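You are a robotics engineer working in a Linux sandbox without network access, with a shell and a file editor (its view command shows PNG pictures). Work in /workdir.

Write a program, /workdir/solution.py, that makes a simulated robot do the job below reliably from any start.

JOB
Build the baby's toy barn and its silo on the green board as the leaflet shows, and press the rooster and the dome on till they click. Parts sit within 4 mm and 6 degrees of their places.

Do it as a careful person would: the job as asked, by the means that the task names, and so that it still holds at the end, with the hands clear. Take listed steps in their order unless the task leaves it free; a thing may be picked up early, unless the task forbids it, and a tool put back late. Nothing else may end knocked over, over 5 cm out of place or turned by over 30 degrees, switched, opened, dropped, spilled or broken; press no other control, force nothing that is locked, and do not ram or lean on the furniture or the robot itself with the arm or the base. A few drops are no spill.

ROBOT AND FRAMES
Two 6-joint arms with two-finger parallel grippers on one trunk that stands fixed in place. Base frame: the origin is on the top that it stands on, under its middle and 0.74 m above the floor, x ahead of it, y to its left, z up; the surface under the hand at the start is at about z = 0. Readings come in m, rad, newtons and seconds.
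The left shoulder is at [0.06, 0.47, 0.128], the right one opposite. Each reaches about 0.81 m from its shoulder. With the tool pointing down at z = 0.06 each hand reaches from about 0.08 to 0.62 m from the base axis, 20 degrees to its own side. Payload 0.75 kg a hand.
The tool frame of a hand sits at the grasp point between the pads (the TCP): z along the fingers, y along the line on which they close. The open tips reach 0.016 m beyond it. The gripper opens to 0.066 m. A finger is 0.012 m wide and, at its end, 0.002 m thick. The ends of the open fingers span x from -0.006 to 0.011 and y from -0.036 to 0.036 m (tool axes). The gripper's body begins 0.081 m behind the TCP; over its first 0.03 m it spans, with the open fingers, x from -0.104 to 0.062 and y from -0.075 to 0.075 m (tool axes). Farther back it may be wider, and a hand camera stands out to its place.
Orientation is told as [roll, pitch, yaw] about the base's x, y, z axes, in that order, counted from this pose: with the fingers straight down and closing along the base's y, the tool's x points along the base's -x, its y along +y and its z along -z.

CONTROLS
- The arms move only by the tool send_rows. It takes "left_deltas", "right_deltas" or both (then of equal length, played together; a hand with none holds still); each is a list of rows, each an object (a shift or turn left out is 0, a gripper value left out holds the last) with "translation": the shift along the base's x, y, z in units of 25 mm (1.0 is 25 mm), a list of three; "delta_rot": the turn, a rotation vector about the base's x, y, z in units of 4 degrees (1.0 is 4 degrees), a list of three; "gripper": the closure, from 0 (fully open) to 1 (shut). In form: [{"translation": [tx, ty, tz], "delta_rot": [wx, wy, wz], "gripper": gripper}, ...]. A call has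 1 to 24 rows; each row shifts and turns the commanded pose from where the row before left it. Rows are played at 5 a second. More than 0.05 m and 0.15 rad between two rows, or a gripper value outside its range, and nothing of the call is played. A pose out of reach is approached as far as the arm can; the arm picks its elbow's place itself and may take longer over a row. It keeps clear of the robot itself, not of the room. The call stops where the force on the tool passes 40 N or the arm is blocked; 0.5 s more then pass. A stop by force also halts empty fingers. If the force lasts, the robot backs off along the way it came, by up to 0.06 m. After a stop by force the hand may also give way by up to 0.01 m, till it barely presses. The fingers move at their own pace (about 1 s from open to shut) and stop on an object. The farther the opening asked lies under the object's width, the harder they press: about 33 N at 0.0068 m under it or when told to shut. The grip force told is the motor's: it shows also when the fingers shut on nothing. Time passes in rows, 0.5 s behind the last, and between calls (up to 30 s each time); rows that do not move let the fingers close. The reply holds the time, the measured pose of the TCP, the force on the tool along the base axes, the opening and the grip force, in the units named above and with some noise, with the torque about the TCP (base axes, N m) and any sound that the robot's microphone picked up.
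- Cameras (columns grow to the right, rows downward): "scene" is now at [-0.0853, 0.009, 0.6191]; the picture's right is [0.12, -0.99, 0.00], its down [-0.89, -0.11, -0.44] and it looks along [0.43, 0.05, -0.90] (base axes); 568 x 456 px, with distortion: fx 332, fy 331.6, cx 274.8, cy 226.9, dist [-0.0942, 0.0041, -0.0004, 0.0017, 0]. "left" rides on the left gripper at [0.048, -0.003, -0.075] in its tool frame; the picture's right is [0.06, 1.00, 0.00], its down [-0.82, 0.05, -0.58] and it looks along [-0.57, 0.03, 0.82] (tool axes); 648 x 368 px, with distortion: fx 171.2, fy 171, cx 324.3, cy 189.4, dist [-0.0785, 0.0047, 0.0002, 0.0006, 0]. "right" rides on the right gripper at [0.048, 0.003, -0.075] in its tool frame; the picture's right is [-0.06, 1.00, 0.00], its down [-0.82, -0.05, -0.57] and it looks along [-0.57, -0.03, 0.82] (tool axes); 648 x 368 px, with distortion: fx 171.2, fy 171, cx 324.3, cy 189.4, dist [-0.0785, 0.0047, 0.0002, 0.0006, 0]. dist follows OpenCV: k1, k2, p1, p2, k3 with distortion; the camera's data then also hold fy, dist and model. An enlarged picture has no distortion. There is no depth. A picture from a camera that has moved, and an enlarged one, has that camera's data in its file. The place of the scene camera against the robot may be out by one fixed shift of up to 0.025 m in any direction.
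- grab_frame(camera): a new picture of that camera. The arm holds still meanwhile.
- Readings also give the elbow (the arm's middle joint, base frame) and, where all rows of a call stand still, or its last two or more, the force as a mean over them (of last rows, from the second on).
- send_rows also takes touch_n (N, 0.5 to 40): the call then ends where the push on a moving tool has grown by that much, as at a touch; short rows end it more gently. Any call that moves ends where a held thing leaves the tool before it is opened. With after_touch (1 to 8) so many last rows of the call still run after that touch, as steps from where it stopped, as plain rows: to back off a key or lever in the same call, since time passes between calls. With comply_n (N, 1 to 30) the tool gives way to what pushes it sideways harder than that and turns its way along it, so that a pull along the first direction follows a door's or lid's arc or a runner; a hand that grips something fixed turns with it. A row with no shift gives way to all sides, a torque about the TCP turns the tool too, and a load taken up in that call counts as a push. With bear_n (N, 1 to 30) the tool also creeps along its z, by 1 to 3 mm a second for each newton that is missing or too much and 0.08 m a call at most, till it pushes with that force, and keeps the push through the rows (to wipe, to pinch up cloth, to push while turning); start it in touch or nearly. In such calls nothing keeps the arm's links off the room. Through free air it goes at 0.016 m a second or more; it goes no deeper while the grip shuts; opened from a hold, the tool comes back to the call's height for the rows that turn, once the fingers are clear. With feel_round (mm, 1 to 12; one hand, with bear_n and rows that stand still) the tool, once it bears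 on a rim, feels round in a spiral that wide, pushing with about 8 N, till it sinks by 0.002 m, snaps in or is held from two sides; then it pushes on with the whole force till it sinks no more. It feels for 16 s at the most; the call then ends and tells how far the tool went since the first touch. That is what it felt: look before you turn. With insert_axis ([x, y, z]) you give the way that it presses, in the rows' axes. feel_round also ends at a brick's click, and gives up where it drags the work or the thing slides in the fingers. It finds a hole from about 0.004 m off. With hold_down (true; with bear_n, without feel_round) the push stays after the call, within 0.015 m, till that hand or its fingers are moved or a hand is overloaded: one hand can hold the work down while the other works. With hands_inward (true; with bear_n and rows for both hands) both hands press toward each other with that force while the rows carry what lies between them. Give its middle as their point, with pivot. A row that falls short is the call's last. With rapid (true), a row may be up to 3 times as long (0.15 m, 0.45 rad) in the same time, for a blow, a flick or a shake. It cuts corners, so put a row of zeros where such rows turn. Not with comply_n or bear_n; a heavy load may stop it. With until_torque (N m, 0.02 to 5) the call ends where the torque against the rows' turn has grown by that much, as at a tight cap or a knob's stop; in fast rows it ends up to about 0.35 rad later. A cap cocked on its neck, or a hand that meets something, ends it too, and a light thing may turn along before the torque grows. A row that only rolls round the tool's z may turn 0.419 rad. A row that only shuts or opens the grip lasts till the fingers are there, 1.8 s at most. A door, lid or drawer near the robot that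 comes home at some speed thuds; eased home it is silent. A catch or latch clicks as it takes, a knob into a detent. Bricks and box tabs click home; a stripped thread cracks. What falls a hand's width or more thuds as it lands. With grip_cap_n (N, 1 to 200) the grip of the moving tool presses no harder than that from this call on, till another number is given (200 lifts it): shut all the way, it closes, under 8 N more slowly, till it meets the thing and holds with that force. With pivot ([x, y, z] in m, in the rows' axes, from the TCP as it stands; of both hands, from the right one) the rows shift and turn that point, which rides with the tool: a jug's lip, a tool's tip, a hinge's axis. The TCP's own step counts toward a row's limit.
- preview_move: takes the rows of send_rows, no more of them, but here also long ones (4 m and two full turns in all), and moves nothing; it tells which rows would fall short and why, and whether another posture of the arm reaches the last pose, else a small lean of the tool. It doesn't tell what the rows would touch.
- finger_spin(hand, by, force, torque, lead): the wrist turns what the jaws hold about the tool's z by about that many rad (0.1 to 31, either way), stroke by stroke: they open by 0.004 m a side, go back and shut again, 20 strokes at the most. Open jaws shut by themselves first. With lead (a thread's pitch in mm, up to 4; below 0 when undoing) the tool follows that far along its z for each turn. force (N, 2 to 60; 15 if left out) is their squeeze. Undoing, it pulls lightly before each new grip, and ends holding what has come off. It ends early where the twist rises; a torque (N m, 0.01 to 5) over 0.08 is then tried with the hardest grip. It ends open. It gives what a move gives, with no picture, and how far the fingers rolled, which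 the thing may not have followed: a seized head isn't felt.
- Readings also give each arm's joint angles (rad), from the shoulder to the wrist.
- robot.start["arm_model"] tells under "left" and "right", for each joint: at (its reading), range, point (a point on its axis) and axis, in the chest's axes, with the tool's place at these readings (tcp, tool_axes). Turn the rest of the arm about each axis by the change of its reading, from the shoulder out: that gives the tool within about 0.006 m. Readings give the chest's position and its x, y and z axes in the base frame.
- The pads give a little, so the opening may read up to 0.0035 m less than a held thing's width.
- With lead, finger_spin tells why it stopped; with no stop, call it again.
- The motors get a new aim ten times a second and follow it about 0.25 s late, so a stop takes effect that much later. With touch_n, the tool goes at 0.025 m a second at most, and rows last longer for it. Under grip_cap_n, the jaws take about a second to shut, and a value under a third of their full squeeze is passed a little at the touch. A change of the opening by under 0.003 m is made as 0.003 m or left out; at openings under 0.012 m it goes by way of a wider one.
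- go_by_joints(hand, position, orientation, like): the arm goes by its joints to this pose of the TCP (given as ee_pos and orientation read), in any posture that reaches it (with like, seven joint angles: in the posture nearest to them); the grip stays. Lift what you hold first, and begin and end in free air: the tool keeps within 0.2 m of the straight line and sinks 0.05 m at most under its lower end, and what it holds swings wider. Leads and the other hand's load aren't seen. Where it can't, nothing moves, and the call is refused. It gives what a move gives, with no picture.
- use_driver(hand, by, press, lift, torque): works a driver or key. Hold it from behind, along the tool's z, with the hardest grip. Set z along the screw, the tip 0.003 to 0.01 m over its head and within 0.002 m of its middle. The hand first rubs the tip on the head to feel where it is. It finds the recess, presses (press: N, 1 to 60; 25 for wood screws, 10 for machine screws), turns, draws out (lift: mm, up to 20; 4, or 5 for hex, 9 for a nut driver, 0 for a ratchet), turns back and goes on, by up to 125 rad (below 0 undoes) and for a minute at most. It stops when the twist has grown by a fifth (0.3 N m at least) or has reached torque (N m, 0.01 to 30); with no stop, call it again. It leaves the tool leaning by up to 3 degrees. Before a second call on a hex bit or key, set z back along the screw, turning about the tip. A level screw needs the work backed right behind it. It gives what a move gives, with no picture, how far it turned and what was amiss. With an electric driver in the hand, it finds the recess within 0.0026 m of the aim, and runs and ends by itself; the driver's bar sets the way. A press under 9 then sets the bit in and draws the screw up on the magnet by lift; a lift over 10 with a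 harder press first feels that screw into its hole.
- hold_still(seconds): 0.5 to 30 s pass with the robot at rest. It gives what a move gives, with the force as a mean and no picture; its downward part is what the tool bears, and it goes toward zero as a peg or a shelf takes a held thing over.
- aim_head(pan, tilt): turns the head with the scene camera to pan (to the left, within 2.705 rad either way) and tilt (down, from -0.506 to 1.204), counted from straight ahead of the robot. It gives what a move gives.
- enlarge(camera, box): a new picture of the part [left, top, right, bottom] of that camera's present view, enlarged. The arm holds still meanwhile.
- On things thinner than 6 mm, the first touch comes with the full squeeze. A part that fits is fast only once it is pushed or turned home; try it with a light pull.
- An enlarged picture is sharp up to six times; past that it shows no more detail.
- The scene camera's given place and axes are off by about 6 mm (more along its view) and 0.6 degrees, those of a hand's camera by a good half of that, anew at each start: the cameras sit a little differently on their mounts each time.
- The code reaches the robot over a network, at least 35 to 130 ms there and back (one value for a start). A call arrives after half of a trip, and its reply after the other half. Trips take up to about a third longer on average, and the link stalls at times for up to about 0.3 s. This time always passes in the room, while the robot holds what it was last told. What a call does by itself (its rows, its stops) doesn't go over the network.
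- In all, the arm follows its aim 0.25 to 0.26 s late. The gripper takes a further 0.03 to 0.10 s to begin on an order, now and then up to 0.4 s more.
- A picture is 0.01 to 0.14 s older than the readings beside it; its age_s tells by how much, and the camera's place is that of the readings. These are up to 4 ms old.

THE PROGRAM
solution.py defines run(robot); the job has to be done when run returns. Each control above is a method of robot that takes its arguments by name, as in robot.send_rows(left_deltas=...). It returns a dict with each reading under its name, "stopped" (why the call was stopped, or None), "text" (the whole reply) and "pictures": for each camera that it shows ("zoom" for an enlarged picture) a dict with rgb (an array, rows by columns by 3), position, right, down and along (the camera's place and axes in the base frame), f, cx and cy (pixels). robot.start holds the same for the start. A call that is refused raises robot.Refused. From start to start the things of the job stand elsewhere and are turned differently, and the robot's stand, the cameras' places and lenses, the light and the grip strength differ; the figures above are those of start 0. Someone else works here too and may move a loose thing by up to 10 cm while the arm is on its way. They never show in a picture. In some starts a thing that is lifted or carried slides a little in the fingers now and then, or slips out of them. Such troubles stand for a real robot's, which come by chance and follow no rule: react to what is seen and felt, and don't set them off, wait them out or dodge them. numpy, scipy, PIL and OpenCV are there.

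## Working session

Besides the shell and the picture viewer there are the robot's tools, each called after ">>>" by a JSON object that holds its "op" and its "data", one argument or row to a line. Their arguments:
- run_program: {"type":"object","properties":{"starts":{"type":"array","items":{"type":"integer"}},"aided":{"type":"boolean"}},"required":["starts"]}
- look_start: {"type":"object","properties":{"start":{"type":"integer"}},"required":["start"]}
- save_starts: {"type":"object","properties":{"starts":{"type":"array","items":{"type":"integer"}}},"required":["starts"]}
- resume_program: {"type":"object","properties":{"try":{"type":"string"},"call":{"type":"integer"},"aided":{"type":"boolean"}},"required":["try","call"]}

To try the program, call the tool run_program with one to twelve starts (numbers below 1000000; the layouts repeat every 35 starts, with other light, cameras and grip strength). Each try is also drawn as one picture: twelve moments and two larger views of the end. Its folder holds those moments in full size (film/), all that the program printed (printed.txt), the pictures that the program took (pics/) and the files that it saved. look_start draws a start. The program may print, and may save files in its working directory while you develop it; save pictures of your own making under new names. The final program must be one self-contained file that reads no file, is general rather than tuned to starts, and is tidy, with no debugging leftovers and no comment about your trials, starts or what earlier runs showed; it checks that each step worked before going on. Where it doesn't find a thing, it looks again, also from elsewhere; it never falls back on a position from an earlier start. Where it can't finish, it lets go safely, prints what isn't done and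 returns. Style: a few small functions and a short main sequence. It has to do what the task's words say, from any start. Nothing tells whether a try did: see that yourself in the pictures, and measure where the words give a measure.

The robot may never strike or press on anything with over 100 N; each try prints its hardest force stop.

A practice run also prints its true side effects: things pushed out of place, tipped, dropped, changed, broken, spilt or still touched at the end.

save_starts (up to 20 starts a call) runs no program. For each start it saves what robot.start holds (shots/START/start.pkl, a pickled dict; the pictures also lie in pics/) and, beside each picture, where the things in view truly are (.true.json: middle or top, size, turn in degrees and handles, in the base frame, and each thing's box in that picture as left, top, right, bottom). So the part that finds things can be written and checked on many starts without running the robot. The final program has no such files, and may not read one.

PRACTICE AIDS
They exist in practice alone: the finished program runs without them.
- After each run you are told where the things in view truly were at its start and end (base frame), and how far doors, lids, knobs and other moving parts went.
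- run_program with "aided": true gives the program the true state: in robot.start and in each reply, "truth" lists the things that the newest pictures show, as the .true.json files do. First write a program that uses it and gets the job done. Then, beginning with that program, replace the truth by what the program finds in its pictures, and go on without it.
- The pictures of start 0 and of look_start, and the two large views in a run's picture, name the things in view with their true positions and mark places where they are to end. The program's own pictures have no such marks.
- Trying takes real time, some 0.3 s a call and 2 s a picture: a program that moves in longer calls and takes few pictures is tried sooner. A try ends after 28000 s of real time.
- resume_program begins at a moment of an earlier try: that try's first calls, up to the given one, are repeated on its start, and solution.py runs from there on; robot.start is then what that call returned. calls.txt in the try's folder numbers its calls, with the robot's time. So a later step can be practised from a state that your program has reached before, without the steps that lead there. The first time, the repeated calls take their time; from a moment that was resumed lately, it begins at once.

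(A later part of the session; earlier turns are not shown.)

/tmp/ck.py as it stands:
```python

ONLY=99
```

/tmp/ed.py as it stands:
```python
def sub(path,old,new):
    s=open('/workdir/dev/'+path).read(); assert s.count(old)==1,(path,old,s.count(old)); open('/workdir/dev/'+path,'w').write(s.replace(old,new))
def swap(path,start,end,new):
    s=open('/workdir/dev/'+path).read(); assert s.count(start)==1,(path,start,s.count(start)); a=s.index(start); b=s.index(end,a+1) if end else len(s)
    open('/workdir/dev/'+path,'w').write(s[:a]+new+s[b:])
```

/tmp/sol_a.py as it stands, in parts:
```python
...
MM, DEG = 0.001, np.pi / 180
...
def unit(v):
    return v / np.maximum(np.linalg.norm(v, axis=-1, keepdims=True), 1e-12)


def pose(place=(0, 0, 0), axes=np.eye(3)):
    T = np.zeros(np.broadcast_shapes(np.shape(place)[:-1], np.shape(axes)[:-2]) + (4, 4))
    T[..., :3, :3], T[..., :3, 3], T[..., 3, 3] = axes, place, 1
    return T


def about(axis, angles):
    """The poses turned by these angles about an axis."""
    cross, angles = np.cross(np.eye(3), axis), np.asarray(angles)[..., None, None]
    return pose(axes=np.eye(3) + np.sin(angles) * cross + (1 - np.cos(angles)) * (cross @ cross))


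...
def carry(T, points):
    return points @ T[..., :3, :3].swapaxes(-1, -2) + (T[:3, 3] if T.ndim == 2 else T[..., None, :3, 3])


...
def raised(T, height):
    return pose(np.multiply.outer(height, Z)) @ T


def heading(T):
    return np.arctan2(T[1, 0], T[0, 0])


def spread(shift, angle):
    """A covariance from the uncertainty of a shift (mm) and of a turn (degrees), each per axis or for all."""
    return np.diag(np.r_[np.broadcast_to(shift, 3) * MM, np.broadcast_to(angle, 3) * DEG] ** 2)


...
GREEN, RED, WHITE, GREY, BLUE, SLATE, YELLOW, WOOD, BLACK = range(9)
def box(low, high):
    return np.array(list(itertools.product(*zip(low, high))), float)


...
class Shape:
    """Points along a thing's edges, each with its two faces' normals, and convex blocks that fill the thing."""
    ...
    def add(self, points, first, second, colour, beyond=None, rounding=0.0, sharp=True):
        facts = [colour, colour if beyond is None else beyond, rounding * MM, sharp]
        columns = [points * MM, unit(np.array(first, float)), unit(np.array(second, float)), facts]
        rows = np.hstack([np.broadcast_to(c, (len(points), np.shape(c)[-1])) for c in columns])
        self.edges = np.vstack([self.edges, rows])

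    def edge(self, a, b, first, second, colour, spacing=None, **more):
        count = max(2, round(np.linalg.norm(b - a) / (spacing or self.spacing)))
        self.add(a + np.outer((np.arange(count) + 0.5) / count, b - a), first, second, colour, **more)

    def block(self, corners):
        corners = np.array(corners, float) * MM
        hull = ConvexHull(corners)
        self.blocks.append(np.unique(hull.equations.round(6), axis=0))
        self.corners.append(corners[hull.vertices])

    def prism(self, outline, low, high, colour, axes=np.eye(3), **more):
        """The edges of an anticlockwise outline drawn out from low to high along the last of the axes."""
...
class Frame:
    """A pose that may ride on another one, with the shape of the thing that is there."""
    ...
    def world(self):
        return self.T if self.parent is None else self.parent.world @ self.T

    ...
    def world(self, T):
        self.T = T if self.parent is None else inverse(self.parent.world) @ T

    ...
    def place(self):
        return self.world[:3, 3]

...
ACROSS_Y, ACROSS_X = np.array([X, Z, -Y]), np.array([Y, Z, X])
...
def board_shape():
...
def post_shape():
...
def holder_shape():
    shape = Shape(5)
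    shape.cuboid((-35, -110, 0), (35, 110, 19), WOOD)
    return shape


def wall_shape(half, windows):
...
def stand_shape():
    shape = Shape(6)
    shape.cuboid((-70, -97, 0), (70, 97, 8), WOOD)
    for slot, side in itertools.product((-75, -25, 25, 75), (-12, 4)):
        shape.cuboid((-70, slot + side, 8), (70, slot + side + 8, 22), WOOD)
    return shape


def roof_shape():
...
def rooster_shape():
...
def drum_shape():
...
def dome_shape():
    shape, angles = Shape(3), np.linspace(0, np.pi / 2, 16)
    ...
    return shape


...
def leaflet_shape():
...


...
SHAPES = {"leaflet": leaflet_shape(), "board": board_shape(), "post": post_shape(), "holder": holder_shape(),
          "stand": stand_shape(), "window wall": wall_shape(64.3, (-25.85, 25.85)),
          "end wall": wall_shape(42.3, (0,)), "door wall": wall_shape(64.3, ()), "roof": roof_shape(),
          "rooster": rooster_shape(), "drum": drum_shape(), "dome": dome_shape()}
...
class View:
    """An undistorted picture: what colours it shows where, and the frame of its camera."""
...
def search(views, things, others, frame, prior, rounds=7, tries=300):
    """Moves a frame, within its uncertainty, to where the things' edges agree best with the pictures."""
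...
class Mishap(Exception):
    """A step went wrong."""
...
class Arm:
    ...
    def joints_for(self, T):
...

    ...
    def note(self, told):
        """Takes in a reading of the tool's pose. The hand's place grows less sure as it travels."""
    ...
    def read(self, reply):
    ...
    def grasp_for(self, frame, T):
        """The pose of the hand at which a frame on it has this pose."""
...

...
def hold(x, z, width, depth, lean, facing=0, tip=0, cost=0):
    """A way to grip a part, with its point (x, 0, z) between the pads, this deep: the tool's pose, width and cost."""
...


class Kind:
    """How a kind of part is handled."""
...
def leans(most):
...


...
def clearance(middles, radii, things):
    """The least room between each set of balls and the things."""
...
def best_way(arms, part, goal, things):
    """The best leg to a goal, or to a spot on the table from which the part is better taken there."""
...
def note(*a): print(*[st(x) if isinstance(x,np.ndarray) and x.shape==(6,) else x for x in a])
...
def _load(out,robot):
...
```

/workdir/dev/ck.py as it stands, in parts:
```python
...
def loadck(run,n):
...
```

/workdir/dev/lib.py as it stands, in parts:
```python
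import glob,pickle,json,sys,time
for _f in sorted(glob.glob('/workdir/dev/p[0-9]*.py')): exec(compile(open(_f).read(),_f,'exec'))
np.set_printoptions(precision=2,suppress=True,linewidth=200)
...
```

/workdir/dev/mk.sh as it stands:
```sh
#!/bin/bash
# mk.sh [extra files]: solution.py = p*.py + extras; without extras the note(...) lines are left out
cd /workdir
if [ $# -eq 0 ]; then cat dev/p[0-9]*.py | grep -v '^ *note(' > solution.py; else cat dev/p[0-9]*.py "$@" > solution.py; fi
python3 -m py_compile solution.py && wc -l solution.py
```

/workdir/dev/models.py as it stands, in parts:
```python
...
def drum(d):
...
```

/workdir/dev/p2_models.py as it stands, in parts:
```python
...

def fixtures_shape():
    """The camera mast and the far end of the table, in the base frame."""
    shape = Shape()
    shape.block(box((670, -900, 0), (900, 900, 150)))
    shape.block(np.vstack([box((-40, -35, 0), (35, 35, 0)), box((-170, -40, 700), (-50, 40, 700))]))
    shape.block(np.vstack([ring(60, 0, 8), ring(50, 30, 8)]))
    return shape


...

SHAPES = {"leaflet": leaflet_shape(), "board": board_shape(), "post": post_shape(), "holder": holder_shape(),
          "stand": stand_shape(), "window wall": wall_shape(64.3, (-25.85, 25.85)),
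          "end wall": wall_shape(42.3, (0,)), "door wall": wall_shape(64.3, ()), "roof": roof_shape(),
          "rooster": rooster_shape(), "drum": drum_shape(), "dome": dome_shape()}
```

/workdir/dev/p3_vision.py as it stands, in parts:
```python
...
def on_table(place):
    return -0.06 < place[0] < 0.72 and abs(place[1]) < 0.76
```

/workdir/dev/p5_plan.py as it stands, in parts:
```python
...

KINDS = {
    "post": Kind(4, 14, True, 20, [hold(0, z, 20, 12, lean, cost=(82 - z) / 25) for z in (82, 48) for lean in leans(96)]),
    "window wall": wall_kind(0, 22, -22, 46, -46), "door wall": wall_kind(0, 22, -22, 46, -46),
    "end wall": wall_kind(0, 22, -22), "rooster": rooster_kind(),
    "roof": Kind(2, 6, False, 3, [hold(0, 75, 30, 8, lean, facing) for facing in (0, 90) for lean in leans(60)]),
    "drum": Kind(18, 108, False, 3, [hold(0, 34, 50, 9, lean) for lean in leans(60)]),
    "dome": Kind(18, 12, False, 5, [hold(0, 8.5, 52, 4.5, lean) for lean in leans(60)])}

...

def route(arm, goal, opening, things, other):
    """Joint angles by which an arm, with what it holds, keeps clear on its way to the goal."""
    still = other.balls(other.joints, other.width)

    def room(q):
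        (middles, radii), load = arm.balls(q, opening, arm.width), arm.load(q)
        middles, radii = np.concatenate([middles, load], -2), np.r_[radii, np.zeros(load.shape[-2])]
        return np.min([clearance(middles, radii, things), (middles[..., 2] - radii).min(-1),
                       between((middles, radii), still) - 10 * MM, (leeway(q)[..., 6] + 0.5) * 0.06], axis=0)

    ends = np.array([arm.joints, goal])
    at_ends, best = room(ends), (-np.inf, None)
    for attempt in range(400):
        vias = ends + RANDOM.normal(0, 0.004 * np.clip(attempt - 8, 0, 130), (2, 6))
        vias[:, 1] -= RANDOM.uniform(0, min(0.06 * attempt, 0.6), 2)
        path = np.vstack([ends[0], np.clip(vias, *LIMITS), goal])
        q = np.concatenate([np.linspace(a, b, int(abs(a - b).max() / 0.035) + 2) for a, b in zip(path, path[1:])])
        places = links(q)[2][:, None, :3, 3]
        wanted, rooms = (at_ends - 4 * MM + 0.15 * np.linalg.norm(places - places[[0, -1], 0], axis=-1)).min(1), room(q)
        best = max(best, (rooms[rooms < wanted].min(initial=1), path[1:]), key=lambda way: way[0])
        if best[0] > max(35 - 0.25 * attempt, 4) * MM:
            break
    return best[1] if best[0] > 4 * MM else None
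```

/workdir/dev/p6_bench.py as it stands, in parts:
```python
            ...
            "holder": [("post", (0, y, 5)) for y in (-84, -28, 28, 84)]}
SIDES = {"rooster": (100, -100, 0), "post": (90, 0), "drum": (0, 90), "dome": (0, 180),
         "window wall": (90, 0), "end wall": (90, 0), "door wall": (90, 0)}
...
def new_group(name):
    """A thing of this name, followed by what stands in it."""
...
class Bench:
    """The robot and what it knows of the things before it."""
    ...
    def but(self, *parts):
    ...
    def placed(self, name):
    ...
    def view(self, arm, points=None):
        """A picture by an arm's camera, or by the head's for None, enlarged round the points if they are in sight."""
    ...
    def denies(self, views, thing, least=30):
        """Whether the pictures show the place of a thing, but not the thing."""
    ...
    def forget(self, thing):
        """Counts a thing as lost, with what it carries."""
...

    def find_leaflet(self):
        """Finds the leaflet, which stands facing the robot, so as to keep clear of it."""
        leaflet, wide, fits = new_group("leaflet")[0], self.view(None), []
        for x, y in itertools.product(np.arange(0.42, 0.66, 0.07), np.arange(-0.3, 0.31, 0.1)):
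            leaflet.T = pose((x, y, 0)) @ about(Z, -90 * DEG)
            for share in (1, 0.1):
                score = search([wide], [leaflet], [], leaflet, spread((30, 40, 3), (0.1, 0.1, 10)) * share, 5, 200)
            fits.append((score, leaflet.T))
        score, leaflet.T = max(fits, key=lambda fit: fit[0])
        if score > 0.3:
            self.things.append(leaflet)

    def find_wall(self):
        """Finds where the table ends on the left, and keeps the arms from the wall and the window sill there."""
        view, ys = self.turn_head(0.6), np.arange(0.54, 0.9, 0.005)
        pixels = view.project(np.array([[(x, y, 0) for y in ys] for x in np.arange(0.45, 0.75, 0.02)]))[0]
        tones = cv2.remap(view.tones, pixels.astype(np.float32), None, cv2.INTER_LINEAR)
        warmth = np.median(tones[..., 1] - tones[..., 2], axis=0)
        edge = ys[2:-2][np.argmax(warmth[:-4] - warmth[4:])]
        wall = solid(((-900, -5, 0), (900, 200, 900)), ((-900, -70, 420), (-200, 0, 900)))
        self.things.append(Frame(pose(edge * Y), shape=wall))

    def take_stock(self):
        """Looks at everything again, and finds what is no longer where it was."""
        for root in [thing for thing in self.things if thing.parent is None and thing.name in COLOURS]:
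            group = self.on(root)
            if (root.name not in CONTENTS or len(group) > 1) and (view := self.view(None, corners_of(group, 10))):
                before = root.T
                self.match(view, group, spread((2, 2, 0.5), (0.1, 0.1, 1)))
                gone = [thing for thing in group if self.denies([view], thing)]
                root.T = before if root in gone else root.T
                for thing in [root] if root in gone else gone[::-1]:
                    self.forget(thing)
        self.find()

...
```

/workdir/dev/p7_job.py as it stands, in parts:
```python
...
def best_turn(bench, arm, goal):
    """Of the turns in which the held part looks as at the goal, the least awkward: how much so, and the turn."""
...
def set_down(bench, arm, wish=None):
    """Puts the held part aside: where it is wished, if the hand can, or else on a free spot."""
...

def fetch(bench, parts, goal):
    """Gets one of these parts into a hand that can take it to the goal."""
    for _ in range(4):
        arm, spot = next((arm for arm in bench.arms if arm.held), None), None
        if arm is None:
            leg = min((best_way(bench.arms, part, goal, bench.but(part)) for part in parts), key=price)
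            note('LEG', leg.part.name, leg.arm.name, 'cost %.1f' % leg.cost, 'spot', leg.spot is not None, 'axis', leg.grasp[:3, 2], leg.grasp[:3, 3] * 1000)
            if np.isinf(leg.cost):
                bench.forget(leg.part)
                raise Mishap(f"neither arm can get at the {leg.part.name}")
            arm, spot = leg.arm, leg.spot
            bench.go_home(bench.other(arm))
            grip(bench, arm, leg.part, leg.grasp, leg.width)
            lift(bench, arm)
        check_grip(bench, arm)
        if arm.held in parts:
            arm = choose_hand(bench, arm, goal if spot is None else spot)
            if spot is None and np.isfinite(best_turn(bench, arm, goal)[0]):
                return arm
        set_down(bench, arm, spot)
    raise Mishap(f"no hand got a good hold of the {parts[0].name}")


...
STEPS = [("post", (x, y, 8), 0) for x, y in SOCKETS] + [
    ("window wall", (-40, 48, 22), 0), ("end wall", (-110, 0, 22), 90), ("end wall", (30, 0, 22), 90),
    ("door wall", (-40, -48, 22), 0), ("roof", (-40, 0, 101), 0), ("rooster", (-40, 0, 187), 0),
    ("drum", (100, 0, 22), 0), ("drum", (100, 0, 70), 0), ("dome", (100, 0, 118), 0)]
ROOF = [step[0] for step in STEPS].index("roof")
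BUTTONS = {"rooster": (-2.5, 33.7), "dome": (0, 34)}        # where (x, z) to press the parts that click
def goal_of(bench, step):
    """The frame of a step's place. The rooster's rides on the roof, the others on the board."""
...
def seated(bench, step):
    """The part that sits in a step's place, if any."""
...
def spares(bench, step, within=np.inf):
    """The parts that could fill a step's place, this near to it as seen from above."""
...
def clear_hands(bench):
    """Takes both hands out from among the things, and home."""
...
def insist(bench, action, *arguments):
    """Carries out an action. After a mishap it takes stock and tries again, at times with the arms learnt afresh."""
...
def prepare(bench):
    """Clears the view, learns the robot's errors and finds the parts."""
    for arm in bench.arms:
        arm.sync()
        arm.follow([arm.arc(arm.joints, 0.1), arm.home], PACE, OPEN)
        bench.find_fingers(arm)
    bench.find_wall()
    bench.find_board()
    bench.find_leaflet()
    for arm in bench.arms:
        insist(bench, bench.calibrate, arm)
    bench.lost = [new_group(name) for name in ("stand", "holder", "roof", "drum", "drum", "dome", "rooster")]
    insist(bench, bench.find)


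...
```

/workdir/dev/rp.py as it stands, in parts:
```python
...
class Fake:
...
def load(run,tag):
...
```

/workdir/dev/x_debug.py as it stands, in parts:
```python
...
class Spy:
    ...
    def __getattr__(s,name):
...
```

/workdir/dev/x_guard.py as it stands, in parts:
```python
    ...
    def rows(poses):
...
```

View /workdir/view/a.jpg

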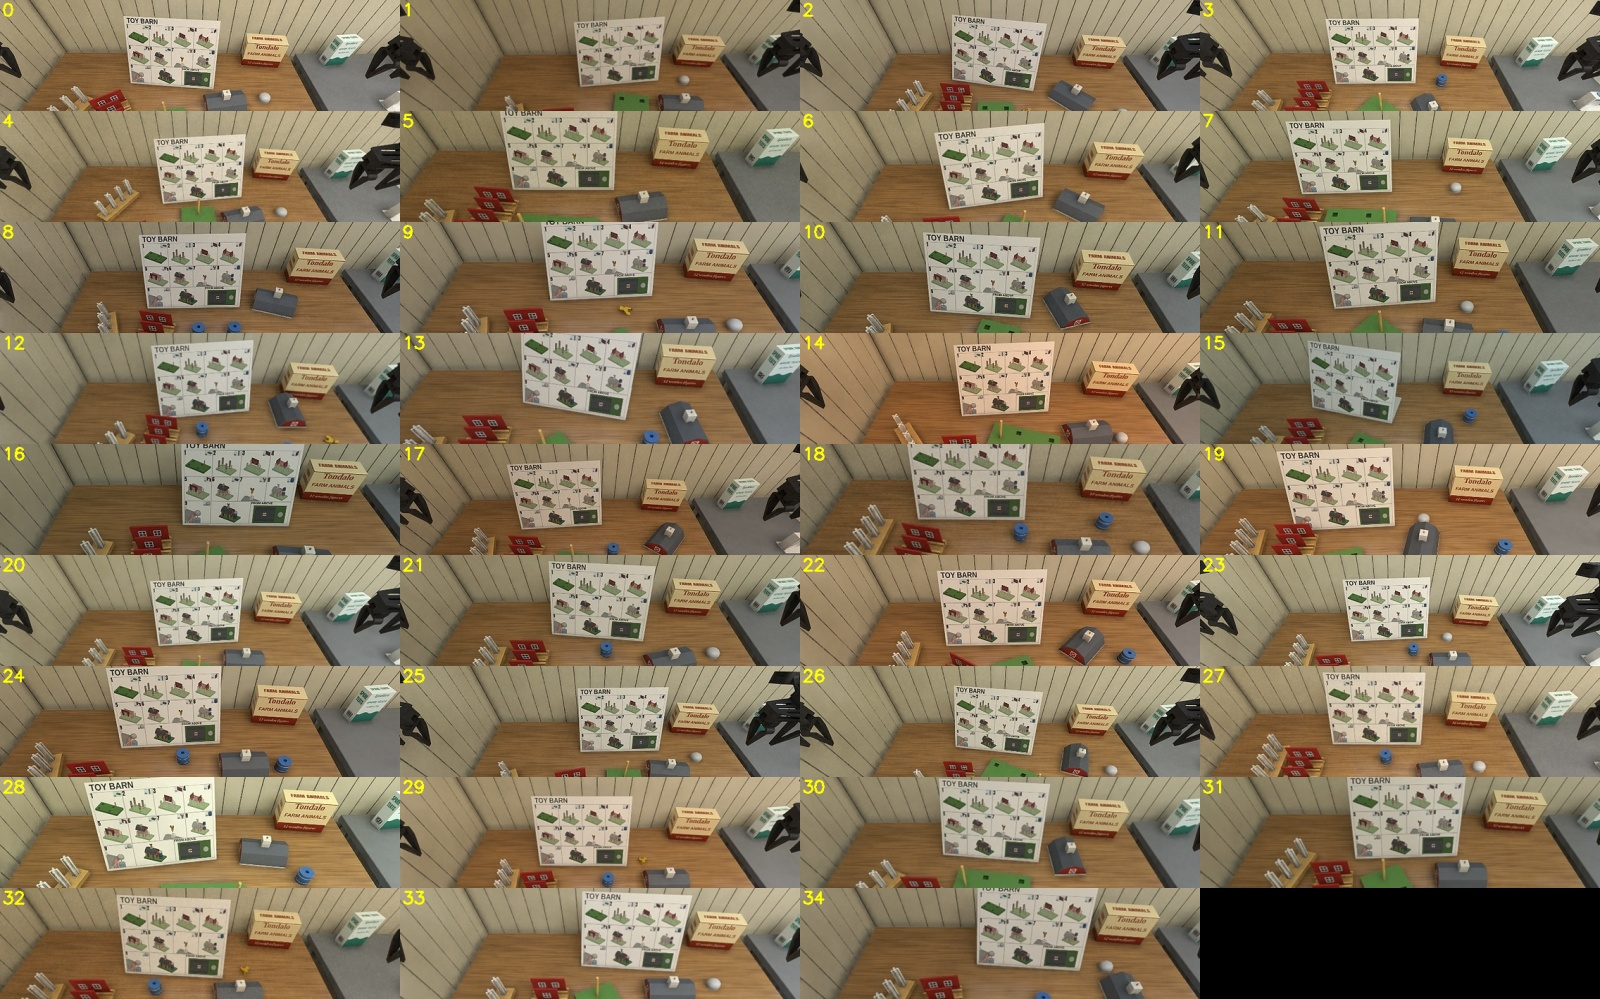

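```bash
cd /workdir; sed -n 330,342p runs/028_start99/log.txt | cut -c1-620; sed -n 660,669p runs/028_start99/calls.txt | cut -c1-200; grep -h "STOPPED.*held thing" runs/025_start65/log.txt | cut -c300-600
```

```text
   lower [ 0.3 -0.4 25.2 -0.1  0.1 -0.1] F [ 0.5 -0.3  2.1]
L137 c649 t822 r hand[-0.1 0.2 -0.1 -0.1 -0. -0.1] obs[-0. -0.2 -0.5 0.  0.  0. ] board[-0.1 0. -0.1 0.  0.  0. ]0.83/155,0.91/119,0.93/43 drum[0.1 -0. -0.  0.  0.1 -0. ]0.74/119,0.95/146,1.00/9
   lower [-0.1  0.4 -0.1  0.1 -0.  -0.1] F [-0.7 -1.4  6.9]
L138 c654 t827 r hand[0.2 -0.1 0.3 -0.  0.  0.2] obs[-0. -0.4 -0.3 0.1 0. -0.1] board[-0. -0. 0. 0. -0. -0.]0.76/127,0.88/165,0.95/66 drum[0.  0. -0. -0.1 -0.1 0.1]0.79/158,0.93/161,1.00/13
PLACED drum [-0.1  0.5 -0.1 -0.   0.   0. ]
==== STEP 12 drum call 654 t827
LEG drum right cost 0.1 spot False axis [-0.1  0.2 -1. ] [-0.5  0.9 41.4]
L139 c658 t838 r hand[-0.5 -0.1 -1.1 -0.2 0.1 0. ] drum[-1.4 0.  1.9 -0.2 -0.1 -0. ]0.78/134,0.82/158
L140 c661 t841 r hand[0.2 0.3 0.4 0.1 -0.1 -0.1] drum[-0.1 -0.1 -0.  0.  0.  0.2]0.77/106,0.86/153
     settle 0 x-0.9
L141 c666 t847 r hand[0.1 -0.  0.5 0.1 -0.  0. ] drum[-0.3 -0.2 0.6 -0. -0.1 -0. ]0.83/115,0.92/154
  STOPPED c667 t849.9 stopped in row 6 (right hand): the held thing left the tool; the commanded pose is now the measured one | left_ee_pos: [0.2494, 0.4702, 0.3316] left_contact_force: [-0.4, -0.3, 1.2] left_width: 0.023 left_joint angles: [-0.007, -0.602, 0.0, 1.765, 0.007, 1.805, -0.005] right_ee_pos: [0.3525, -0.0646, 0.2147] right_contact_force: [-0.7, -0.2, -0.6] right_width: 0.0 right_joint angles: [0.906, 0.271, 0.0, 1.293, 0.106, 1.262, -1.035] right joints allow a turn about the tool's z of: [4.014, -1.92]
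Mishap: the right arm was stopped: stopped in row 6 (right hand): the held thing left the tool; the commanded pose is now the measured one
660 840.7 s enlarge
661 840.9 s enlarge
662 843.0 s send_rows
663 844.6 s send_rows
664 846.9 s send_rows
665 847.1 s enlarge
666 847.2 s enlarge
667 849.9 s send_rows
668 851.6 s hold_still
669 855.6 s send_rows
s: [0.1281, -0.0786, 0.1183] right_contact_force: [-1.0, 0.8, 0.2] right_width: 0.0 right_joint angles: [1.234, 0.035, 0.0, 1.969, 0.424, 0.918, 1.278] right joints allow a turn about the tool's z of: [1.745, -4.189]
```

```bash
cd /workdir; mkdir -p bak/v28 && cp dev/p[0-9]*.py bak/v28/; cat /tmp/ed.py; cat > /tmp/e1.py <<'E'
exec(open('/tmp/ed.py').read())
import glob
P={int(f.split('/p')[-1][0]):f for f in glob.glob('/workdir/dev/p[0-9]*.py')}
sub(P[2],'''def fixtures_shape():
    """The camera mast and the far end of the table, in the base frame."""
    shape = Shape()
    shape.block(box((670, -900, 0), (900, 900, 150)))
''','''def carton_shape():
    """The box of animals, which is known by the red band along its foot."""
    shape = Shape(8)
    shape.prism([(-100, 0), (100, 0), (100, 40), (-100, 40)], -1, 0, RED, ACROSS_Y)
    shape.block(box((-100, 0, 0), (100, 90, 140)))
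    return shape


def fixtures_shape():
    """The wall behind the table and the camera mast, in the base frame."""
    shape = Shape()
    shape.block(box((780, -900, 0), (900, 900, 900)))
''')
swap(P[2],'SHAPES = {"leaflet"','"dome": dome_shape()}','''SHAPES = {"leaflet": leaflet_shape(), "carton": carton_shape(), "holder": holder_shape(), "stand": stand_shape(),
          "board": board_shape(), "post": post_shape(), "window wall": wall_shape(64.3, (-25.85, 25.85)),
          "end wall": wall_shape(42.3, (0,)), "door wall": wall_shape(64.3, ()), "roof": roof_shape(),
          "rooster": rooster_shape(), "drum": drum_shape(), ''')
E
python3 /tmp/e1.py; tail -8 dev/p2*.py; cat dev/ck.py dev/lib.py | head -50
```

```text
def sub(path,old,new):
    s=open('/workdir/dev/'+path).read(); assert s.count(old)==1,(path,old,s.count(old)); open('/workdir/dev/'+path,'w').write(s.replace(old,new))
def swap(path,start,end,new):
    s=open('/workdir/dev/'+path).read(); assert s.count(start)==1,(path,start,s.count(start)); a=s.index(start); b=s.index(end,a+1) if end else len(s)
    open('/workdir/dev/'+path,'w').write(s[:a]+new+s[b:])
    shape.block(np.vstack([ring(48, z) for z in (-128, 28)]))
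    return shape


SHAPES = {"leaflet": leaflet_shape(), "board": board_shape(), "post": post_shape(), "holder": holder_shape(),
          "stand": stand_shape(), "window wall": wall_shape(64.3, (-25.85, 25.85)),
          "end wall": wall_shape(42.3, (0,)), "door wall": wall_shape(64.3, ()), "roof": roof_shape(),
          "rooster": rooster_shape(), "drum": drum_shape(), "dome": dome_shape()}
"""loadck('020_start1',435) -> bench"""
__name__='lib'
exec(open('/workdir/dev/rp.py').read())
def loadck(run,n):
    c=pickle.load(open(f'/workdir/runs/{run}/ck{n:04d}.pkl','rb')); return _load(c['bench'],Fake(c['start'],[]))
import glob,pickle,json,sys,time
for _f in sorted(glob.glob('/workdir/dev/p[0-9]*.py')): exec(compile(open(_f).read(),_f,'exec'))
np.set_printoptions(precision=2,suppress=True,linewidth=200)
sys.path.insert(0,'/workdir/dev')
from mont import mont
def campose(p):
    A=np.c_[p['right'],p['down'],p['along']]; u,_,vt=np.linalg.svd(A); return pose(p['position'],u@vt)
def undist(p,f=None):
    if 'dist' not in p: return p
    K=np.array([[p['f'],0,p['cx']],[0,p['fy'],p['cy']],[0,0,1]]); K2=K.copy(); K2[1,1]=p['f']
    q=dict(p); q['rgb']=cv2.undistort(p['rgb'],K,np.array(p['dist']),None,K2); del q['dist']; return q
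def loadpic(path):
    p=json.load(open(path+'.json')); p['rgb']=cv2.imread(path+'.png')[...,::-1].copy(); return p
def overlay(view,things,others,scale=1.5):
    im=cv2.resize(view.rgb[...,::-1],None,fx=scale,fy=scale,interpolation=cv2.INTER_CUBIC)
    for t in traces_of([view],things,others):
        off,cl=t.offsets(3)
        for p,o,c in zip(t.pixels,off,cl):
            q=((p+0.5)*scale-0.5)*16
            cv2.circle(im,(int(q[0]),int(q[1])),14,(0,255,0) if c>0 and abs(o)<1.2 else (0,255,255) if c>0 else (255,0,255),-1,cv2.LINE_AA,4)
    return im
def st(d): return np.r_[d[:3]/MM,d[3:]/DEG]
def truth_of(start):
    th={}
    for c in ['scene','left','right']:
        for t in json.load(open(f'/workdir/shots/{start%35}/pics/000_{c}.true.json'))['things']: th[(t['name'],tuple(t['centre']))]=t
    return list(th.values())
NAME={'barn board':'board','corner post':'post','post holder':'holder','slotted stand':'stand','barn roof':'roof','rooster vane':'rooster','silo drum':'drum','silo dome':'dome'}
def true_frames(tr):
    out=[]
    for t in tr:
        n=NAME.get(t['name'],t['name'])
        if n not in SHAPES: continue
        T=pose(t['centre'])@turn(t['yaw']*DEG*Z)@turn(t['tilt']*DEG*X)@pose((0.0015 if n=='rooster' else 0,0,-t['size'][2]/2))
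        if not t['tilt']: T[2,3]=t['foot_top_z'][0]
        out.append(Frame(T,None,SHAPES[n],n))
    return out
def note(*a): passTraceback (most recent call last):
  File "/tmp/e1.py", line 4, in <module>
    sub(P[2],'''def fixtures_shape():
    ~~~^^^^^^^^^^^^^^^^^^^^^^^^^^^^^^
        """The camera mast and the far end of the table, in the base frame."""
        ^^^^^^^^^^^^^^^^^^^^^^^^^^^^^^^^^^^^^^^^^^^^^^^^^^^^^^^^^^^^^^^^^^^^^^
    ...<13 lines>...
        shape.block(box((780, -900, 0), (900, 900, 900)))
        ^^^^^^^^^^^^^^^^^^^^^^^^^^^^^^^^^^^^^^^^^^^^^^^^^
    ''')
    ^^^^
  File "<string>", line 2, in sub
FileNotFoundError: [Errno 2] No such file or directory: '/workdir/dev//workdir/dev/p2_models.py'
```

```bash
cd /workdir; cat >> /tmp/ed.py <<'E'
import glob,os
P={int(os.path.basename(f)[1]):os.path.basename(f) for f in glob.glob('/workdir/dev/p[0-9]*.py')}
E
cat > /tmp/e1.py <<'E'
exec(open('/tmp/ed.py').read())
sub(P[2],'''def fixtures_shape():
    """The camera mast and the far end of the table, in the base frame."""
    shape = Shape()
    shape.block(box((670, -900, 0), (900, 900, 150)))
''','''def carton_shape():
    """The box of animals, which is known by the red band along its foot."""
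    shape = Shape(8)
    shape.prism([(-100, 0), (100, 0), (100, 40), (-100, 40)], -1, 0, RED, ACROSS_Y)
    shape.block(box((-100, 0, 0), (100, 90, 140)))
    return shape


def fixtures_shape():
    """The wall behind the table and the camera mast, in the base frame."""
    shape = Shape()
    shape.block(box((780, -900, 0), (900, 900, 900)))
''')
swap(P[2],'SHAPES = {"leaflet"','"dome": dome_shape()}','''SHAPES = {"leaflet": leaflet_shape(), "carton": carton_shape(), "holder": holder_shape(), "stand": stand_shape(),
          "board": board_shape(), "post": post_shape(), "window wall": wall_shape(64.3, (-25.85, 25.85)),
          "end wall": wall_shape(42.3, (0,)), "door wall": wall_shape(64.3, ()), "roof": roof_shape(),
          "rooster": rooster_shape(), "drum": drum_shape(), ''')
sub(P[3],'-0.06 < place[0] < 0.72','-0.06 < place[0] < 0.78')
swap(P[6],'    def find_leaflet(self):','    def find_wall(self):','''    def find_fixture(self, name, xs, ys):
        """Finds a thing that stands about these places, facing the robot, so as to keep clear of it."""
        thing, wide, fits = new_group(name)[0], self.view(None), []
        for x, y in itertools.product(xs, ys):
            thing.T = pose((x, y, 0)) @ about(Z, -90 * DEG)
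            for share in (1, 0.1):
                score = search([wide], [thing], [], thing, spread((30, 40, 3), (0.1, 0.1, 10)) * share, 5, 200)
            fits.append((score, thing.T))
        score, thing.T = max(fits, key=lambda fit: fit[0])
        note('FIXTURE', name, score, thing.place * 1000, heading(thing.T) / DEG)
        if score > 0.3:
            self.things.append(thing)

''')
sub(P[7],'''    bench.find_leaflet()
''','''    bench.find_fixture("leaflet", np.arange(0.42, 0.66, 0.07), np.arange(-0.3, 0.31, 0.1))
    bench.find_fixture("carton", np.arange(0.62, 0.73, 0.05), np.arange(-0.65, -0.24, 0.05))
''')
E
python3 /tmp/e1.py; cat dev/rp.py | head -30
```

```text
"""replay: python3 dev/rp.py RUN L012 L013 ... -> view/a.jpg ; re-runs the present look()/spot() on the saved pictures"""
exec(open('/workdir/dev/lib.py').read())
_src=open('/workdir/dev/x_debug.py').read()
class Spy: pass
exec(_src[_src.index('def _save(b):'):_src.index('def _lens(r)')])
class Fake:
    def __init__(s,start,pics): s.start=start; s.pics=pics; s.i=0
    def enlarge(s,camera,box):
        p=s.pics[min(s.i,len(s.pics)-1)]; s.i+=1; return {'pictures':{'zoom':p}}
def load(run,tag):
    d=glob.glob(f'/workdir/runs/{run}*')[0]
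    snap,start,pics=pickle.load(open(f'{d}/{tag}.pkl','rb'))
    for p in pics: p['rgb']=cv2.imdecode(p['rgb'],1)
    return _load(snap,Fake(start,pics)),pics
def replay(run,tag,scale=1,draw=True):
    b,pics=load(run,tag)
    if tag[0]=='L':
        arm,fs,cs,points=b.args; loose={f:c*scale for f,c in zip(fs,cs)}; before={f:f.T.copy() for f in (arm.hand,*fs)}
        d=b.denies; b.denies=lambda *a: False
        views=b.look(arm,loose,points); things=b.on(*fs)
        print(tag,'hand',st(gap(arm.hand.T,before[arm.hand])),*[f'{f.name}{st(gap(f.T,before[f]))}'+'%.2f/%d'%support(views,f,b.screens()) for f in fs])
    else:
        things,arm,cam=b.args; b.robot.i=1; wide=View(pics[0],cam); ok=b.spot(things,wide,arm)
        print(tag,things[0].name,ok,things[0].place*1000); p=pics[min(b.robot.i,len(pics))-1]
        views=[wide,View(p,arm.camera if arm else Frame(b.level@camera_pose(p)))] if len(pics)>1 else [wide]
    ims=[overlay(v,things,b.screens(),1) if draw else v.rgb[...,::-1] for v in views]; h=max(i.shape[0] for i in ims)
    im=np.hstack([np.pad(i,((0,h-i.shape[0]),(0,0),(0,0))) for i in ims]); cv2.putText(im,tag,(3,16),0,.6,(0,255,255),1)
    return im
if __name__=='__main__':
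    np.set_printoptions(precision=1)
```

```bash
cd /workdir; cat > dev/u6.py <<'E'
__name__='lib'
exec(open('/workdir/dev/rp.py').read())
import os
seen=set(); out=[]
for d in sorted(glob.glob('runs/02[3568]_start*')):
    run=os.path.basename(d); s=int(run.split('start')[1])%35
    f=sorted(glob.glob(d+'/S*.pkl'))
    if len(f)<4 or s in seen: continue
    seen.add(s)
    snap,start,pics=pickle.load(open(f[1],'rb'))
    for p in pics: p['rgb']=cv2.imdecode(p['rgb'],1)
    b=_load(snap,Fake(start,pics)); things,arm,cam=b.args; wide=View(pics[0],cam); b.view=lambda *a: wide
    def note(*a): out.append('%d:%.2f(%.0f,%.0f,%.0f|%.0f)'%(s,a[2],*a[3],a[4]))
    b.find_fixture("carton", np.arange(0.62, 0.73, 0.05), np.arange(-0.65, -0.24, 0.05))
print(' '.join(out))
E
time python3 dev/u6.py
```

```text
1:0.46(689,-580,-7|-98) 7:0.45(694,-355,-3|-97) 13:0.43(682,-372,-4|-96) 14:0.50(691,-577,-3|-98) 16:0.46(674,-572,-2|-96) 21:0.46(695,-471,-4|-97) 24:0.47(678,-373,-4|-98) 25:0.47(692,-556,-3|-98) 26:0.46(681,-562,-2|-98) 30:0.43(689,-477,-4|-97) 31:0.44(702,-519,-1|-98) 34:0.45(689,-565,-1|-97) 5:0.46(688,-367,-2|-97) 8:0.47(688,-575,-4|-98) 10:0.46(641,-480,-9|-97) 11:0.46(693,-375,-5|-99) 12:0.26(665,-628,0|-96) 15:0.40(696,-370,-2|-97) 17:0.48(680,-375,-4|-98) 18:0.46(672,-483,-5|-97) 19:0.49(691,-361,-6|-97) 20:0.44(689,-470,-4|-97) 22:0.50(692,-566,-3|-98) 23:0.45(689,-464,-5|-98) 27:0.45(690,-370,-1|-97) 28:0.46(676,-465,-4|-97) 32:0.44(683,-367,-3|-97) 33:0.44(680,-576,-4|-97) 0:0.47(673,-369,-5|-98) 3:0.45(684,-372,-2|-98) 2:0.47(680,-559,-2|-99) 4:0.45(684,-454,-2|-98) 6:0.48(638,-563,-6|-98) 9:0.48(677,-515,-6|-98) 29:0.46(694,-518,-3|-97)
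real	0m17.327s
user	0m17.052s
sys	0m0.252s
```

```bash
cd /workdir; cat > /tmp/e1.py <<'E'
exec(open('/tmp/ed.py').read())
swap(P[2],'def carton_shape():','def fixtures_shape():','''def carton_shape():
    """The box of animals, with a margin. It is known by the red band along its foot."""
    shape, outline = Shape(), np.array([(-100, 0, 0), (100, 0, 0), (100, 0, 36), (-100, 0, 36)])
    for a, b in zip(outline, np.roll(outline, -1, 0)):
        out = unit(np.cross(b - a, -Y))
        shape.edge(a, b, -Y, Y + 0.02 * out, RED, spacing=np.linalg.norm(b - a) / 20)
    shape.block(box((-110, 0, 0), (110, 100, 145)))
    return shape


''')
E
python3 /tmp/e1.py; python3 dev/u6.py
```

```text
1:0.79(686,-573,-2|-100) 7:0.85(693,-354,-1|-97) 13:0.81(678,-367,-3|-97) 14:0.81(690,-576,0|-98) 16:0.80(673,-567,-1|-97) 21:0.82(693,-468,-2|-98) 24:0.85(676,-371,-1|-97) 25:0.82(690,-549,-0|-98) 26:0.79(683,-562,-4|-99) 30:0.79(684,-470,-1|-97) 31:0.80(702,-517,-3|-98) 34:0.79(690,-562,-2|-98) 5:0.83(692,-365,-5|-98) 8:0.80(691,-576,-6|-99) 10:0.80(640,-475,-7|-98) 11:0.86(694,-376,-5|-99) 12:0.54(678,-556,-3|-98) 15:0.76(697,-369,-4|-96) 17:0.86(682,-375,-3|-98) 18:0.80(674,-482,-5|-98) 19:0.85(684,-355,1|-97) 20:0.79(691,-465,-4|-98) 22:0.80(693,-565,-3|-98) 23:0.83(688,-460,-4|-98) 27:0.84(691,-367,-2|-98) 28:0.82(677,-463,-4|-98) 32:0.83(684,-363,-3|-98) 33:0.77(676,-569,-2|-98) 0:0.85(674,-367,-5|-98) 3:0.86(686,-371,-3|-98) 2:0.79(677,-555,2|-98) 4:0.81(691,-456,-6|-98) 6:0.80(636,-560,-3|-98) 9:0.82(669,-509,1|-98) 29:0.79(697,-517,-4|-98)
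```

```bash
cd /workdir; cat > /tmp/e1.py <<'E'
exec(open('/tmp/ed.py').read())
sub(P[5],'''KINDS = {
    "post": Kind(4, 14, True, 20, [hold(0, z, 20, 12, lean, cost=(82 - z) / 25) for z in (82, 48) for lean in leans(96)]),
''','''def drum_kind():
    """A drum is held by its side. One that has rolled away can also be fetched by its ends."""
    holds = [hold(0, 34, 50, 9, lean) for lean in leans(60)]
    return Kind(18, 108, False, 3, holds + [hold(0, 24, 48, -8, 0, 0, tip, 6) for tip in (90, -90)])


def post_kind():
    holds = [hold(0, z, 20, 12, lean, cost=(82 - z) / 25) for z in (82, 48) for lean in leans(96)]
    return Kind(4, 14, True, 20, holds)


KINDS = {
    "post": post_kind(), "drum": drum_kind(),
''')
sub(P[5],'''    "drum": Kind(18, 108, False, 3, [hold(0, 34, 50, 9, lean) for lean in leans(60)]),
''','')
sub(P[5],'''def route(arm, goal''','''def twins(part):
    """The poses that a part may be said to have: a post or a drum on its side can be stood on either end."""
    end_for_end = pose(part.shape.edges[:, 2].max() * Z) @ about(X, np.pi)
    return [part.T, part.T @ end_for_end] if part.name in ("post", "drum") and abs(part.world[2, 2]) < 0.5 else [part.T]


def route(arm, goal''')
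sub(P[7],'''def fetch(bench, parts, goal):''','''def choose_leg(bench, parts, goal):
    """The best leg by which one of these parts gets to the goal, or nearer to it."""
    choices = []
    for part in parts:
        for T in twins(part):
            part.T = T
            choices.append((best_way(bench.arms, part, goal, bench.but(part)), T))
    leg, T = min(choices, key=lambda choice: choice[0].cost)
    leg.part.T = T
    note('LEG', leg.part.name, leg.arm.name, 'cost %.1f' % leg.cost, 'spot', leg.spot is not None, 'axis', leg.grasp[:3, 2], leg.grasp[:3, 3] * 1000)
    if np.isinf(leg.cost):
        bench.forget(leg.part)
        raise Mishap(f"neither arm can get at the {leg.part.name}")
    return leg


def fetch(bench, parts, goal):''')
swap(P[7],'''            leg = min((best_way(bench.arms, part, goal, bench.but(part)) for part in parts), key=price)''','''            arm, spot = leg.arm, leg.spot''','''            leg = choose_leg(bench, parts, goal)
''')
sub(P[6],'''                gone = [thing for thing in group if self.denies([view], thing)]
''','''                shut_in = FRAMEWORK if root is self.board and self.placed("roof") else ()
                gone = [thing for thing in group if thing.name not in shut_in and self.denies([view], thing)]
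''')
sub(P[6],'''SIDES = {"rooster"''','''FRAMEWORK = ("post", "window wall", "end wall", "door wall")     # the parts that the roof covers
SIDES = {"rooster"''')
E
python3 /tmp/e1.py; cat > dev/u7.py <<'E'
exec(open('/workdir/dev/ck.py').read())
b=loadck('028_start99',680)
b.things[0].shape=fixtures_shape()
b.things.append(Frame(pose((.682,-.517,0))@about(Z,-97*DEG),None,SHAPES['carton'],'carton'))
step=STEPS[11]; goal=goal_of(b,step); drum=spares(b,step)[0]
def note(*a): print(*a)
rng=np.random.default_rng(1)
for k in range(int(sys.argv[1])):
    if k:
        while True:
            drum.T=pose(rng.uniform([-.05,-.7,.025],[.76,.6,.025]))@about(Z,rng.uniform(0,7))@about(X,90*DEG)
            if clearance(drum.corners,0,b.but(drum))>0.001: break
    print('--',k,(carry(drum.T,24*MM*Z)*1000).round(),drum.T[:2,2]); t=time.time()
    for n in range(4):
        try: leg=choose_leg(b,[drum],goal.world)
        except Mishap as m: print(m); b.things.append(drum); b.lost=[]; break
        if leg.spot is None: break
        drum.T=leg.spot
    print('   %.0fs'%(time.time()-t))
E
timeout 550 python3 dev/u7.py 30
```

```text
Traceback (most recent call last):
  File "/workdir/dev/u7.py", line 5, in <module>
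    step=STEPS[11]; goal=goal_of(b,step); drum=spares(b,step)[0]
                                               ~~~~~~~~~~~~~~^^^
IndexError: list index out of range
```

```bash
cd /workdir; sed -i "s/^step=STEPS\[11\]/b.things+=sum(b.lost,[]); b.lost=[]\nstep=STEPS[11]/" dev/u7.py; timeout 550 python3 dev/u7.py 30 | cut -c1-110
```

```text
-- 0 [ 691. -350.   24.] [0.45 0.89]
LEG drum right cost 26.0 spot True axis [-0.64 -0.77 -0.  ] [13.51 19.99 24.  ]
LEG drum right cost 2.2 spot False axis [ 0.15  0.85 -0.5 ] [-1.27 -7.2  35.33]
   33s
-- 1 [373. 513.  25.] [ 0.35 -0.94]
LEG drum left cost 5.0 spot True axis [ 0.13 -0.73 -0.67] [-1.19  6.77 36.83]
LEG drum right cost 1.1 spot False axis [ 0.2   0.35 -0.91] [-0.28 -0.49 41.41]
   22s
-- 2 [ 381. -645.   25.] [-0.59  0.81]
LEG drum right cost 0.9 spot False axis [ 0.1  -0.58 -0.81] [-1.07  6.04 38.19]
   1s
-- 3 [216. 349.  25.] [-0.03  1.  ]
LEG drum left cost 5.8 spot True axis [-0.43  0.75 -0.5 ] [ 2.41 -4.17 39.67]
LEG drum right cost 0.1 spot False axis [ 0.04 -0.2  -0.98] [ 0.17 -0.97 41.37]
   24s
-- 4 [  82. -170.   25.] [0.96 0.26]
LEG drum right cost 2.0 spot False axis [ 0.15 -0.85 -0.5 ] [-1.27  7.2  35.33]
   10s
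-- 5 [ 571. -356.   25.] [ 0.55 -0.84]
LEG drum right cost 0.8 spot False axis [ 0.1   0.58 -0.81] [-1.07 -6.04 38.19]
   1s
-- 6 [458. 286.  25.] [ 0.14 -0.99]
LEG drum left cost 4.1 spot True axis [-0.13  0.73 -0.67] [ 1.19 -6.77 36.83]
LEG drum right cost 0.4 spot False axis [ 0.2   0.35 -0.91] [-2.57 -4.44 39.38]
   19s
-- 7 [493. 414.  25.] [0.97 0.25]
LEG drum left cost 6.4 spot True axis [-0.15 -0.85 -0.5 ] [ 0.84  4.74 39.67]
LEG drum right cost 0.1 spot False axis [-0.1   0.18 -0.98] [ 1.95 -3.38 40.33]
   20s
-- 8 [118. 323.  25.] [ 0.54 -0.84]
LEG drum left cost 4.1 spot True axis [-0.15 -0.85 -0.5 ] [ 0.84  4.74 39.67]
LEG drum right cost 0.1 spot False axis [-0.1   0.18 -0.98] [ 1.95 -3.38 40.33]
   21s
-- 9 [639. 443.  25.] [-0.16  0.99]
LEG drum left cost 22.2 spot True axis [-0.15 -0.85 -0.5 ] [ 1.27  7.2  35.33]
LEG drum right cost 1.8 spot False axis [ 0.1   0.58 -0.81] [-1.07 -6.04 38.19]
   35s
-- 10 [ 149. -698.   25.] [-0.95 -0.32]
LEG drum right cost 0.8 spot False axis [-0.1   0.58 -0.81] [ 1.07 -6.04 38.19]
   1s
-- 11 [ 603. -328.   25.] [-0.97  0.23]
LEG drum right cost 0.8 spot False axis [ 0.1  -0.58 -0.81] [-1.07  6.04 38.19]
   11s
-- 12 [597. 576.  25.] [-0.23  0.97]
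LEG drum left cost 3.5 spot True axis [-0.13  0.73 -0.67] [ 0.61 -3.48 40.54]
LEG drum right cost 0.1 spot False axis [-0.16 -0.13 -0.98] [-0.76 -0.64 41.37]
   21s
-- 13 [493. 471.  25.] [-0.08 -1.  ]
LEG drum left cost 3.5 spot True axis [-0.13 -0.73 -0.67] [ 1.19  6.77 36.83]
LEG drum right cost 0.1 spot False axis [-0.04 -0.2  -0.98] [-0.17 -0.97 41.37]
   21s
-- 14 [ 509. -383.   25.] [ 1.   -0.09]
LEG drum right cost 1.1 spot False axis [-0.1   0.58 -0.81] [ 1.07 -6.04 38.19]
   12s
-- 15 [ 277. -296.   25.] [ 0.95 -0.32]
LEG drum right cost 1.1 spot False axis [-0.1  -0.58 -0.81] [ 1.07  6.04 38.19]
   2s
-- 16 [ 276. -669.   25.] [0.19 0.98]
LEG drum right cost 0.8 spot False axis [ 0.1  -0.58 -0.81] [-1.07  6.04 38.19]
   1s
-- 17 [ 13. 115.  25.] [-0.93 -0.36]
LEG drum left cost 4.3 spot True axis [ 0.13  0.73 -0.67] [-1.19 -6.77 36.83]
LEG drum right cost 0.4 spot False axis [-0.2  -0.07 -0.98] [-0.93 -0.34 41.37]
   22s
-- 18 [ 457. -133.   25.] [-0.96  0.28]
LEG drum right cost 2.0 spot False axis [ 0.15 -0.85 -0.5 ] [-1.27  7.2  35.33]
   10s
-- 19 [ 630. -260.   25.] [ 0.98 -0.2 ]
LEG drum right cost 2.0 spot False axis [ 0.1   0.58 -0.81] [-1.07 -6.04 38.19]
   12s
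-- 20 [178. 277.  25.] [ 0.78 -0.62]
LEG drum left cost 5.8 spot True axis [ 0.15 -0.85 -0.5 ] [-0.84  4.74 39.67]
LEG drum right cost 0.2 spot False axis [-0.04 -0.2  -0.98] [-0.17 -0.97 41.37]
   22s
-- 21 [ 337. -226.   25.] [ 0.99 -0.15]
LEG drum right cost 1.4 spot False axis [ 0.13 -0.73 -0.67] [-0.61  3.48 40.54]
   2s
-- 22 [ 161. -277.   25.] [-0.78  0.63]
LEG drum right cost 1.3 spot False axis [ 0.13 -0.73 -0.67] [-1.19  6.77 36.83]
   2s
-- 23 [717. 293.  25.] [-0.82 -0.57]
LEG drum left cost 26.0 spot True axis [ 0.87 -0.5  -0.  ] [-19.53  14.17  24.  ]
LEG drum left cost 3.9 spot True axis [ 0.13  0.73 -0.67] [-0.61 -3.48 40.54]
LEG drum right cost 0.1 spot False axis [-0.1   0.18 -0.98] [-0.49  0.86 41.37]
   42s
-- 24 [425. 515.  25.] [-0.35  0.94]
LEG drum left cost 3.5 spot True axis [-0.13  0.73 -0.67] [ 1.19 -6.77 36.83]
LEG drum right cost 0.1 spot False axis [ 0.21  0.   -0.98] [ 0.99  0.   41.37]
   22s
-- 25 [ 32. -79.  25.] [ 0.8 -0.6]
LEG drum right cost 1.0 spot False axis [ 0.1  -0.58 -0.81] [-1.07  6.04 38.19]
   12s
-- 26 [ 384. -484.   25.] [0.32 0.95]
LEG drum right cost 0.8 spot False axis [ 0.1   0.58 -0.81] [-1.07 -6.04 38.19]
   2s
-- 27 [  93. -212.   25.] [-0.38 -0.92]
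LEG drum right cost 2.4 spot False axis [ 0.13  0.73 -0.67] [-1.19 -6.77 36.83]
   11s
-- 28 [242. 564.  25.] [-0.99 -0.14]
LEG drum left cost 5.5 spot True axis [-0.37  0.64 -0.67] [ 1.76 -3.06 40.54]
LEG drum right cost 0.1 spot False axis [-0.16 -0.13 -0.98] [-0.76 -0.64 41.37]
   20s
-- 29 [ 380. -321.   25.] [ 0.3  -0.95]
LEG drum right cost 0.8 spot False axis [-0.1  -0.58 -0.81] [ 1.07  6.04 38.19]
   1s
```

```bash
cd /workdir
cat > dev/x_fault.py <<'E'


# ================================================================ development only: drops in mid-carry
_DROPS=dict(globals().get('DROPS',{'drum':4,'dome':1,'roof':2})); _armed=[None]; _rng=[None]; _since=[0]
_travel=Bench.travel
def travel(self,arm,q,opening=None):
    if _rng[0] is None: _rng[0]=np.random.default_rng(int(abs(arm.robot.start['pictures']['scene']['f'])*1000))
    if arm.held and _DROPS.get(arm.held.name,0)>0 and abs(q-arm.home).max()>0.1 and _since[0]<2: _armed[0]=arm
    try: _travel(self,arm,q,opening)
    finally: _armed[0]=None
Bench.travel=travel
_put=put
def put(bench,arm,goal):
    _put(bench,arm,goal); _since[0]=0
def _send_rows(s,**k):
    call=Spy.__getattr__(s,'send_rows'); arm=_armed[0]
    if arm is None or arm.name+'_deltas' not in k or len(k[arm.name+'_deltas'])<6: return call(**k)
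    key=arm.name+'_deltas'; rows=list(k[key]); i=int(_rng[0].integers(0,len(rows)-4)); _armed[0]=None
    _DROPS[arm.held.name]-=1; _since[0]+=1
    rows[i]=dict(rows[i],gripper=0.0); call(**{key:rows[:i+4]}); r=dict(call(**{key:[{'gripper':1.0}]*2}))
    print('Mishap injected:',arm.held.name,'row',i,'of',len(rows),'at',r[arm.name+'_ee_pos']); r['stopped']='injected drop'
    return r
Spy.send_rows=_send_rows
if globals().get('NOBARN'):
    def undone(bench):
        return [step for step in STEPS[-3:] if not (step[0] in bench.clicked if step[0] in BUTTONS else seated(bench, step))]
    _assemble=assemble
    def _roof(bench):
        goal=goal_of(bench,STEPS[ROOF]); goal.T=raised(goal.T,0.03); _since[0]=0
        arm=fetch(bench,spares(bench,STEPS[ROOF]),goal.world)
        goal.T=goal.T@best_turn(bench,arm,goal.world)[1]
        bench.travel(arm,arm.joints_for(arm.grasp_for(arm.held,raised(goal.world,0.04))))
        _DROPS['roof']=0; set_down(bench,arm); clear_hands(bench)
    def assemble(bench):
        try: _assemble(bench); print('Done silo')
        except Unfinished as e: print('Stopped silo',e); bench.lost=[]
        insist(bench,_roof,bench); print('Done roof')
E
cat > dev/mkf.sh <<'E'
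#!/bin/bash
# mkf.sh 'python settings': debug build with injected drops
cd /workdir; echo "$1" > /tmp/ck.py; dev/mk.sh /tmp/ck.py dev/x_debug.py dev/x_fault.py
E
chmod +x dev/mkf.sh; dev/mkf.sh "NOBARN=True"; timeout 500 python3 dev/u5.py 3 12 2>&1 | tail -12 | cut -c1-200
```

```text
2160 solution.py
 3|pos l2.6|pos l0.7|pos l2.7|pos l3.0|win l0.5|end l0.7|end l1.5|doo l0.0|roo r1.1|roo r6.9|dru r1.2|dru r1.1|dom r4.0 9s
12|pos l0.7|pos l0.0|pos l5.1|pos l0.7|win l3.8|end l2.0|end r6.9|doo l0.4|roo r0.1|roo r7.5|dru r0.7|dru r0.1|dom r3.1 14s
```

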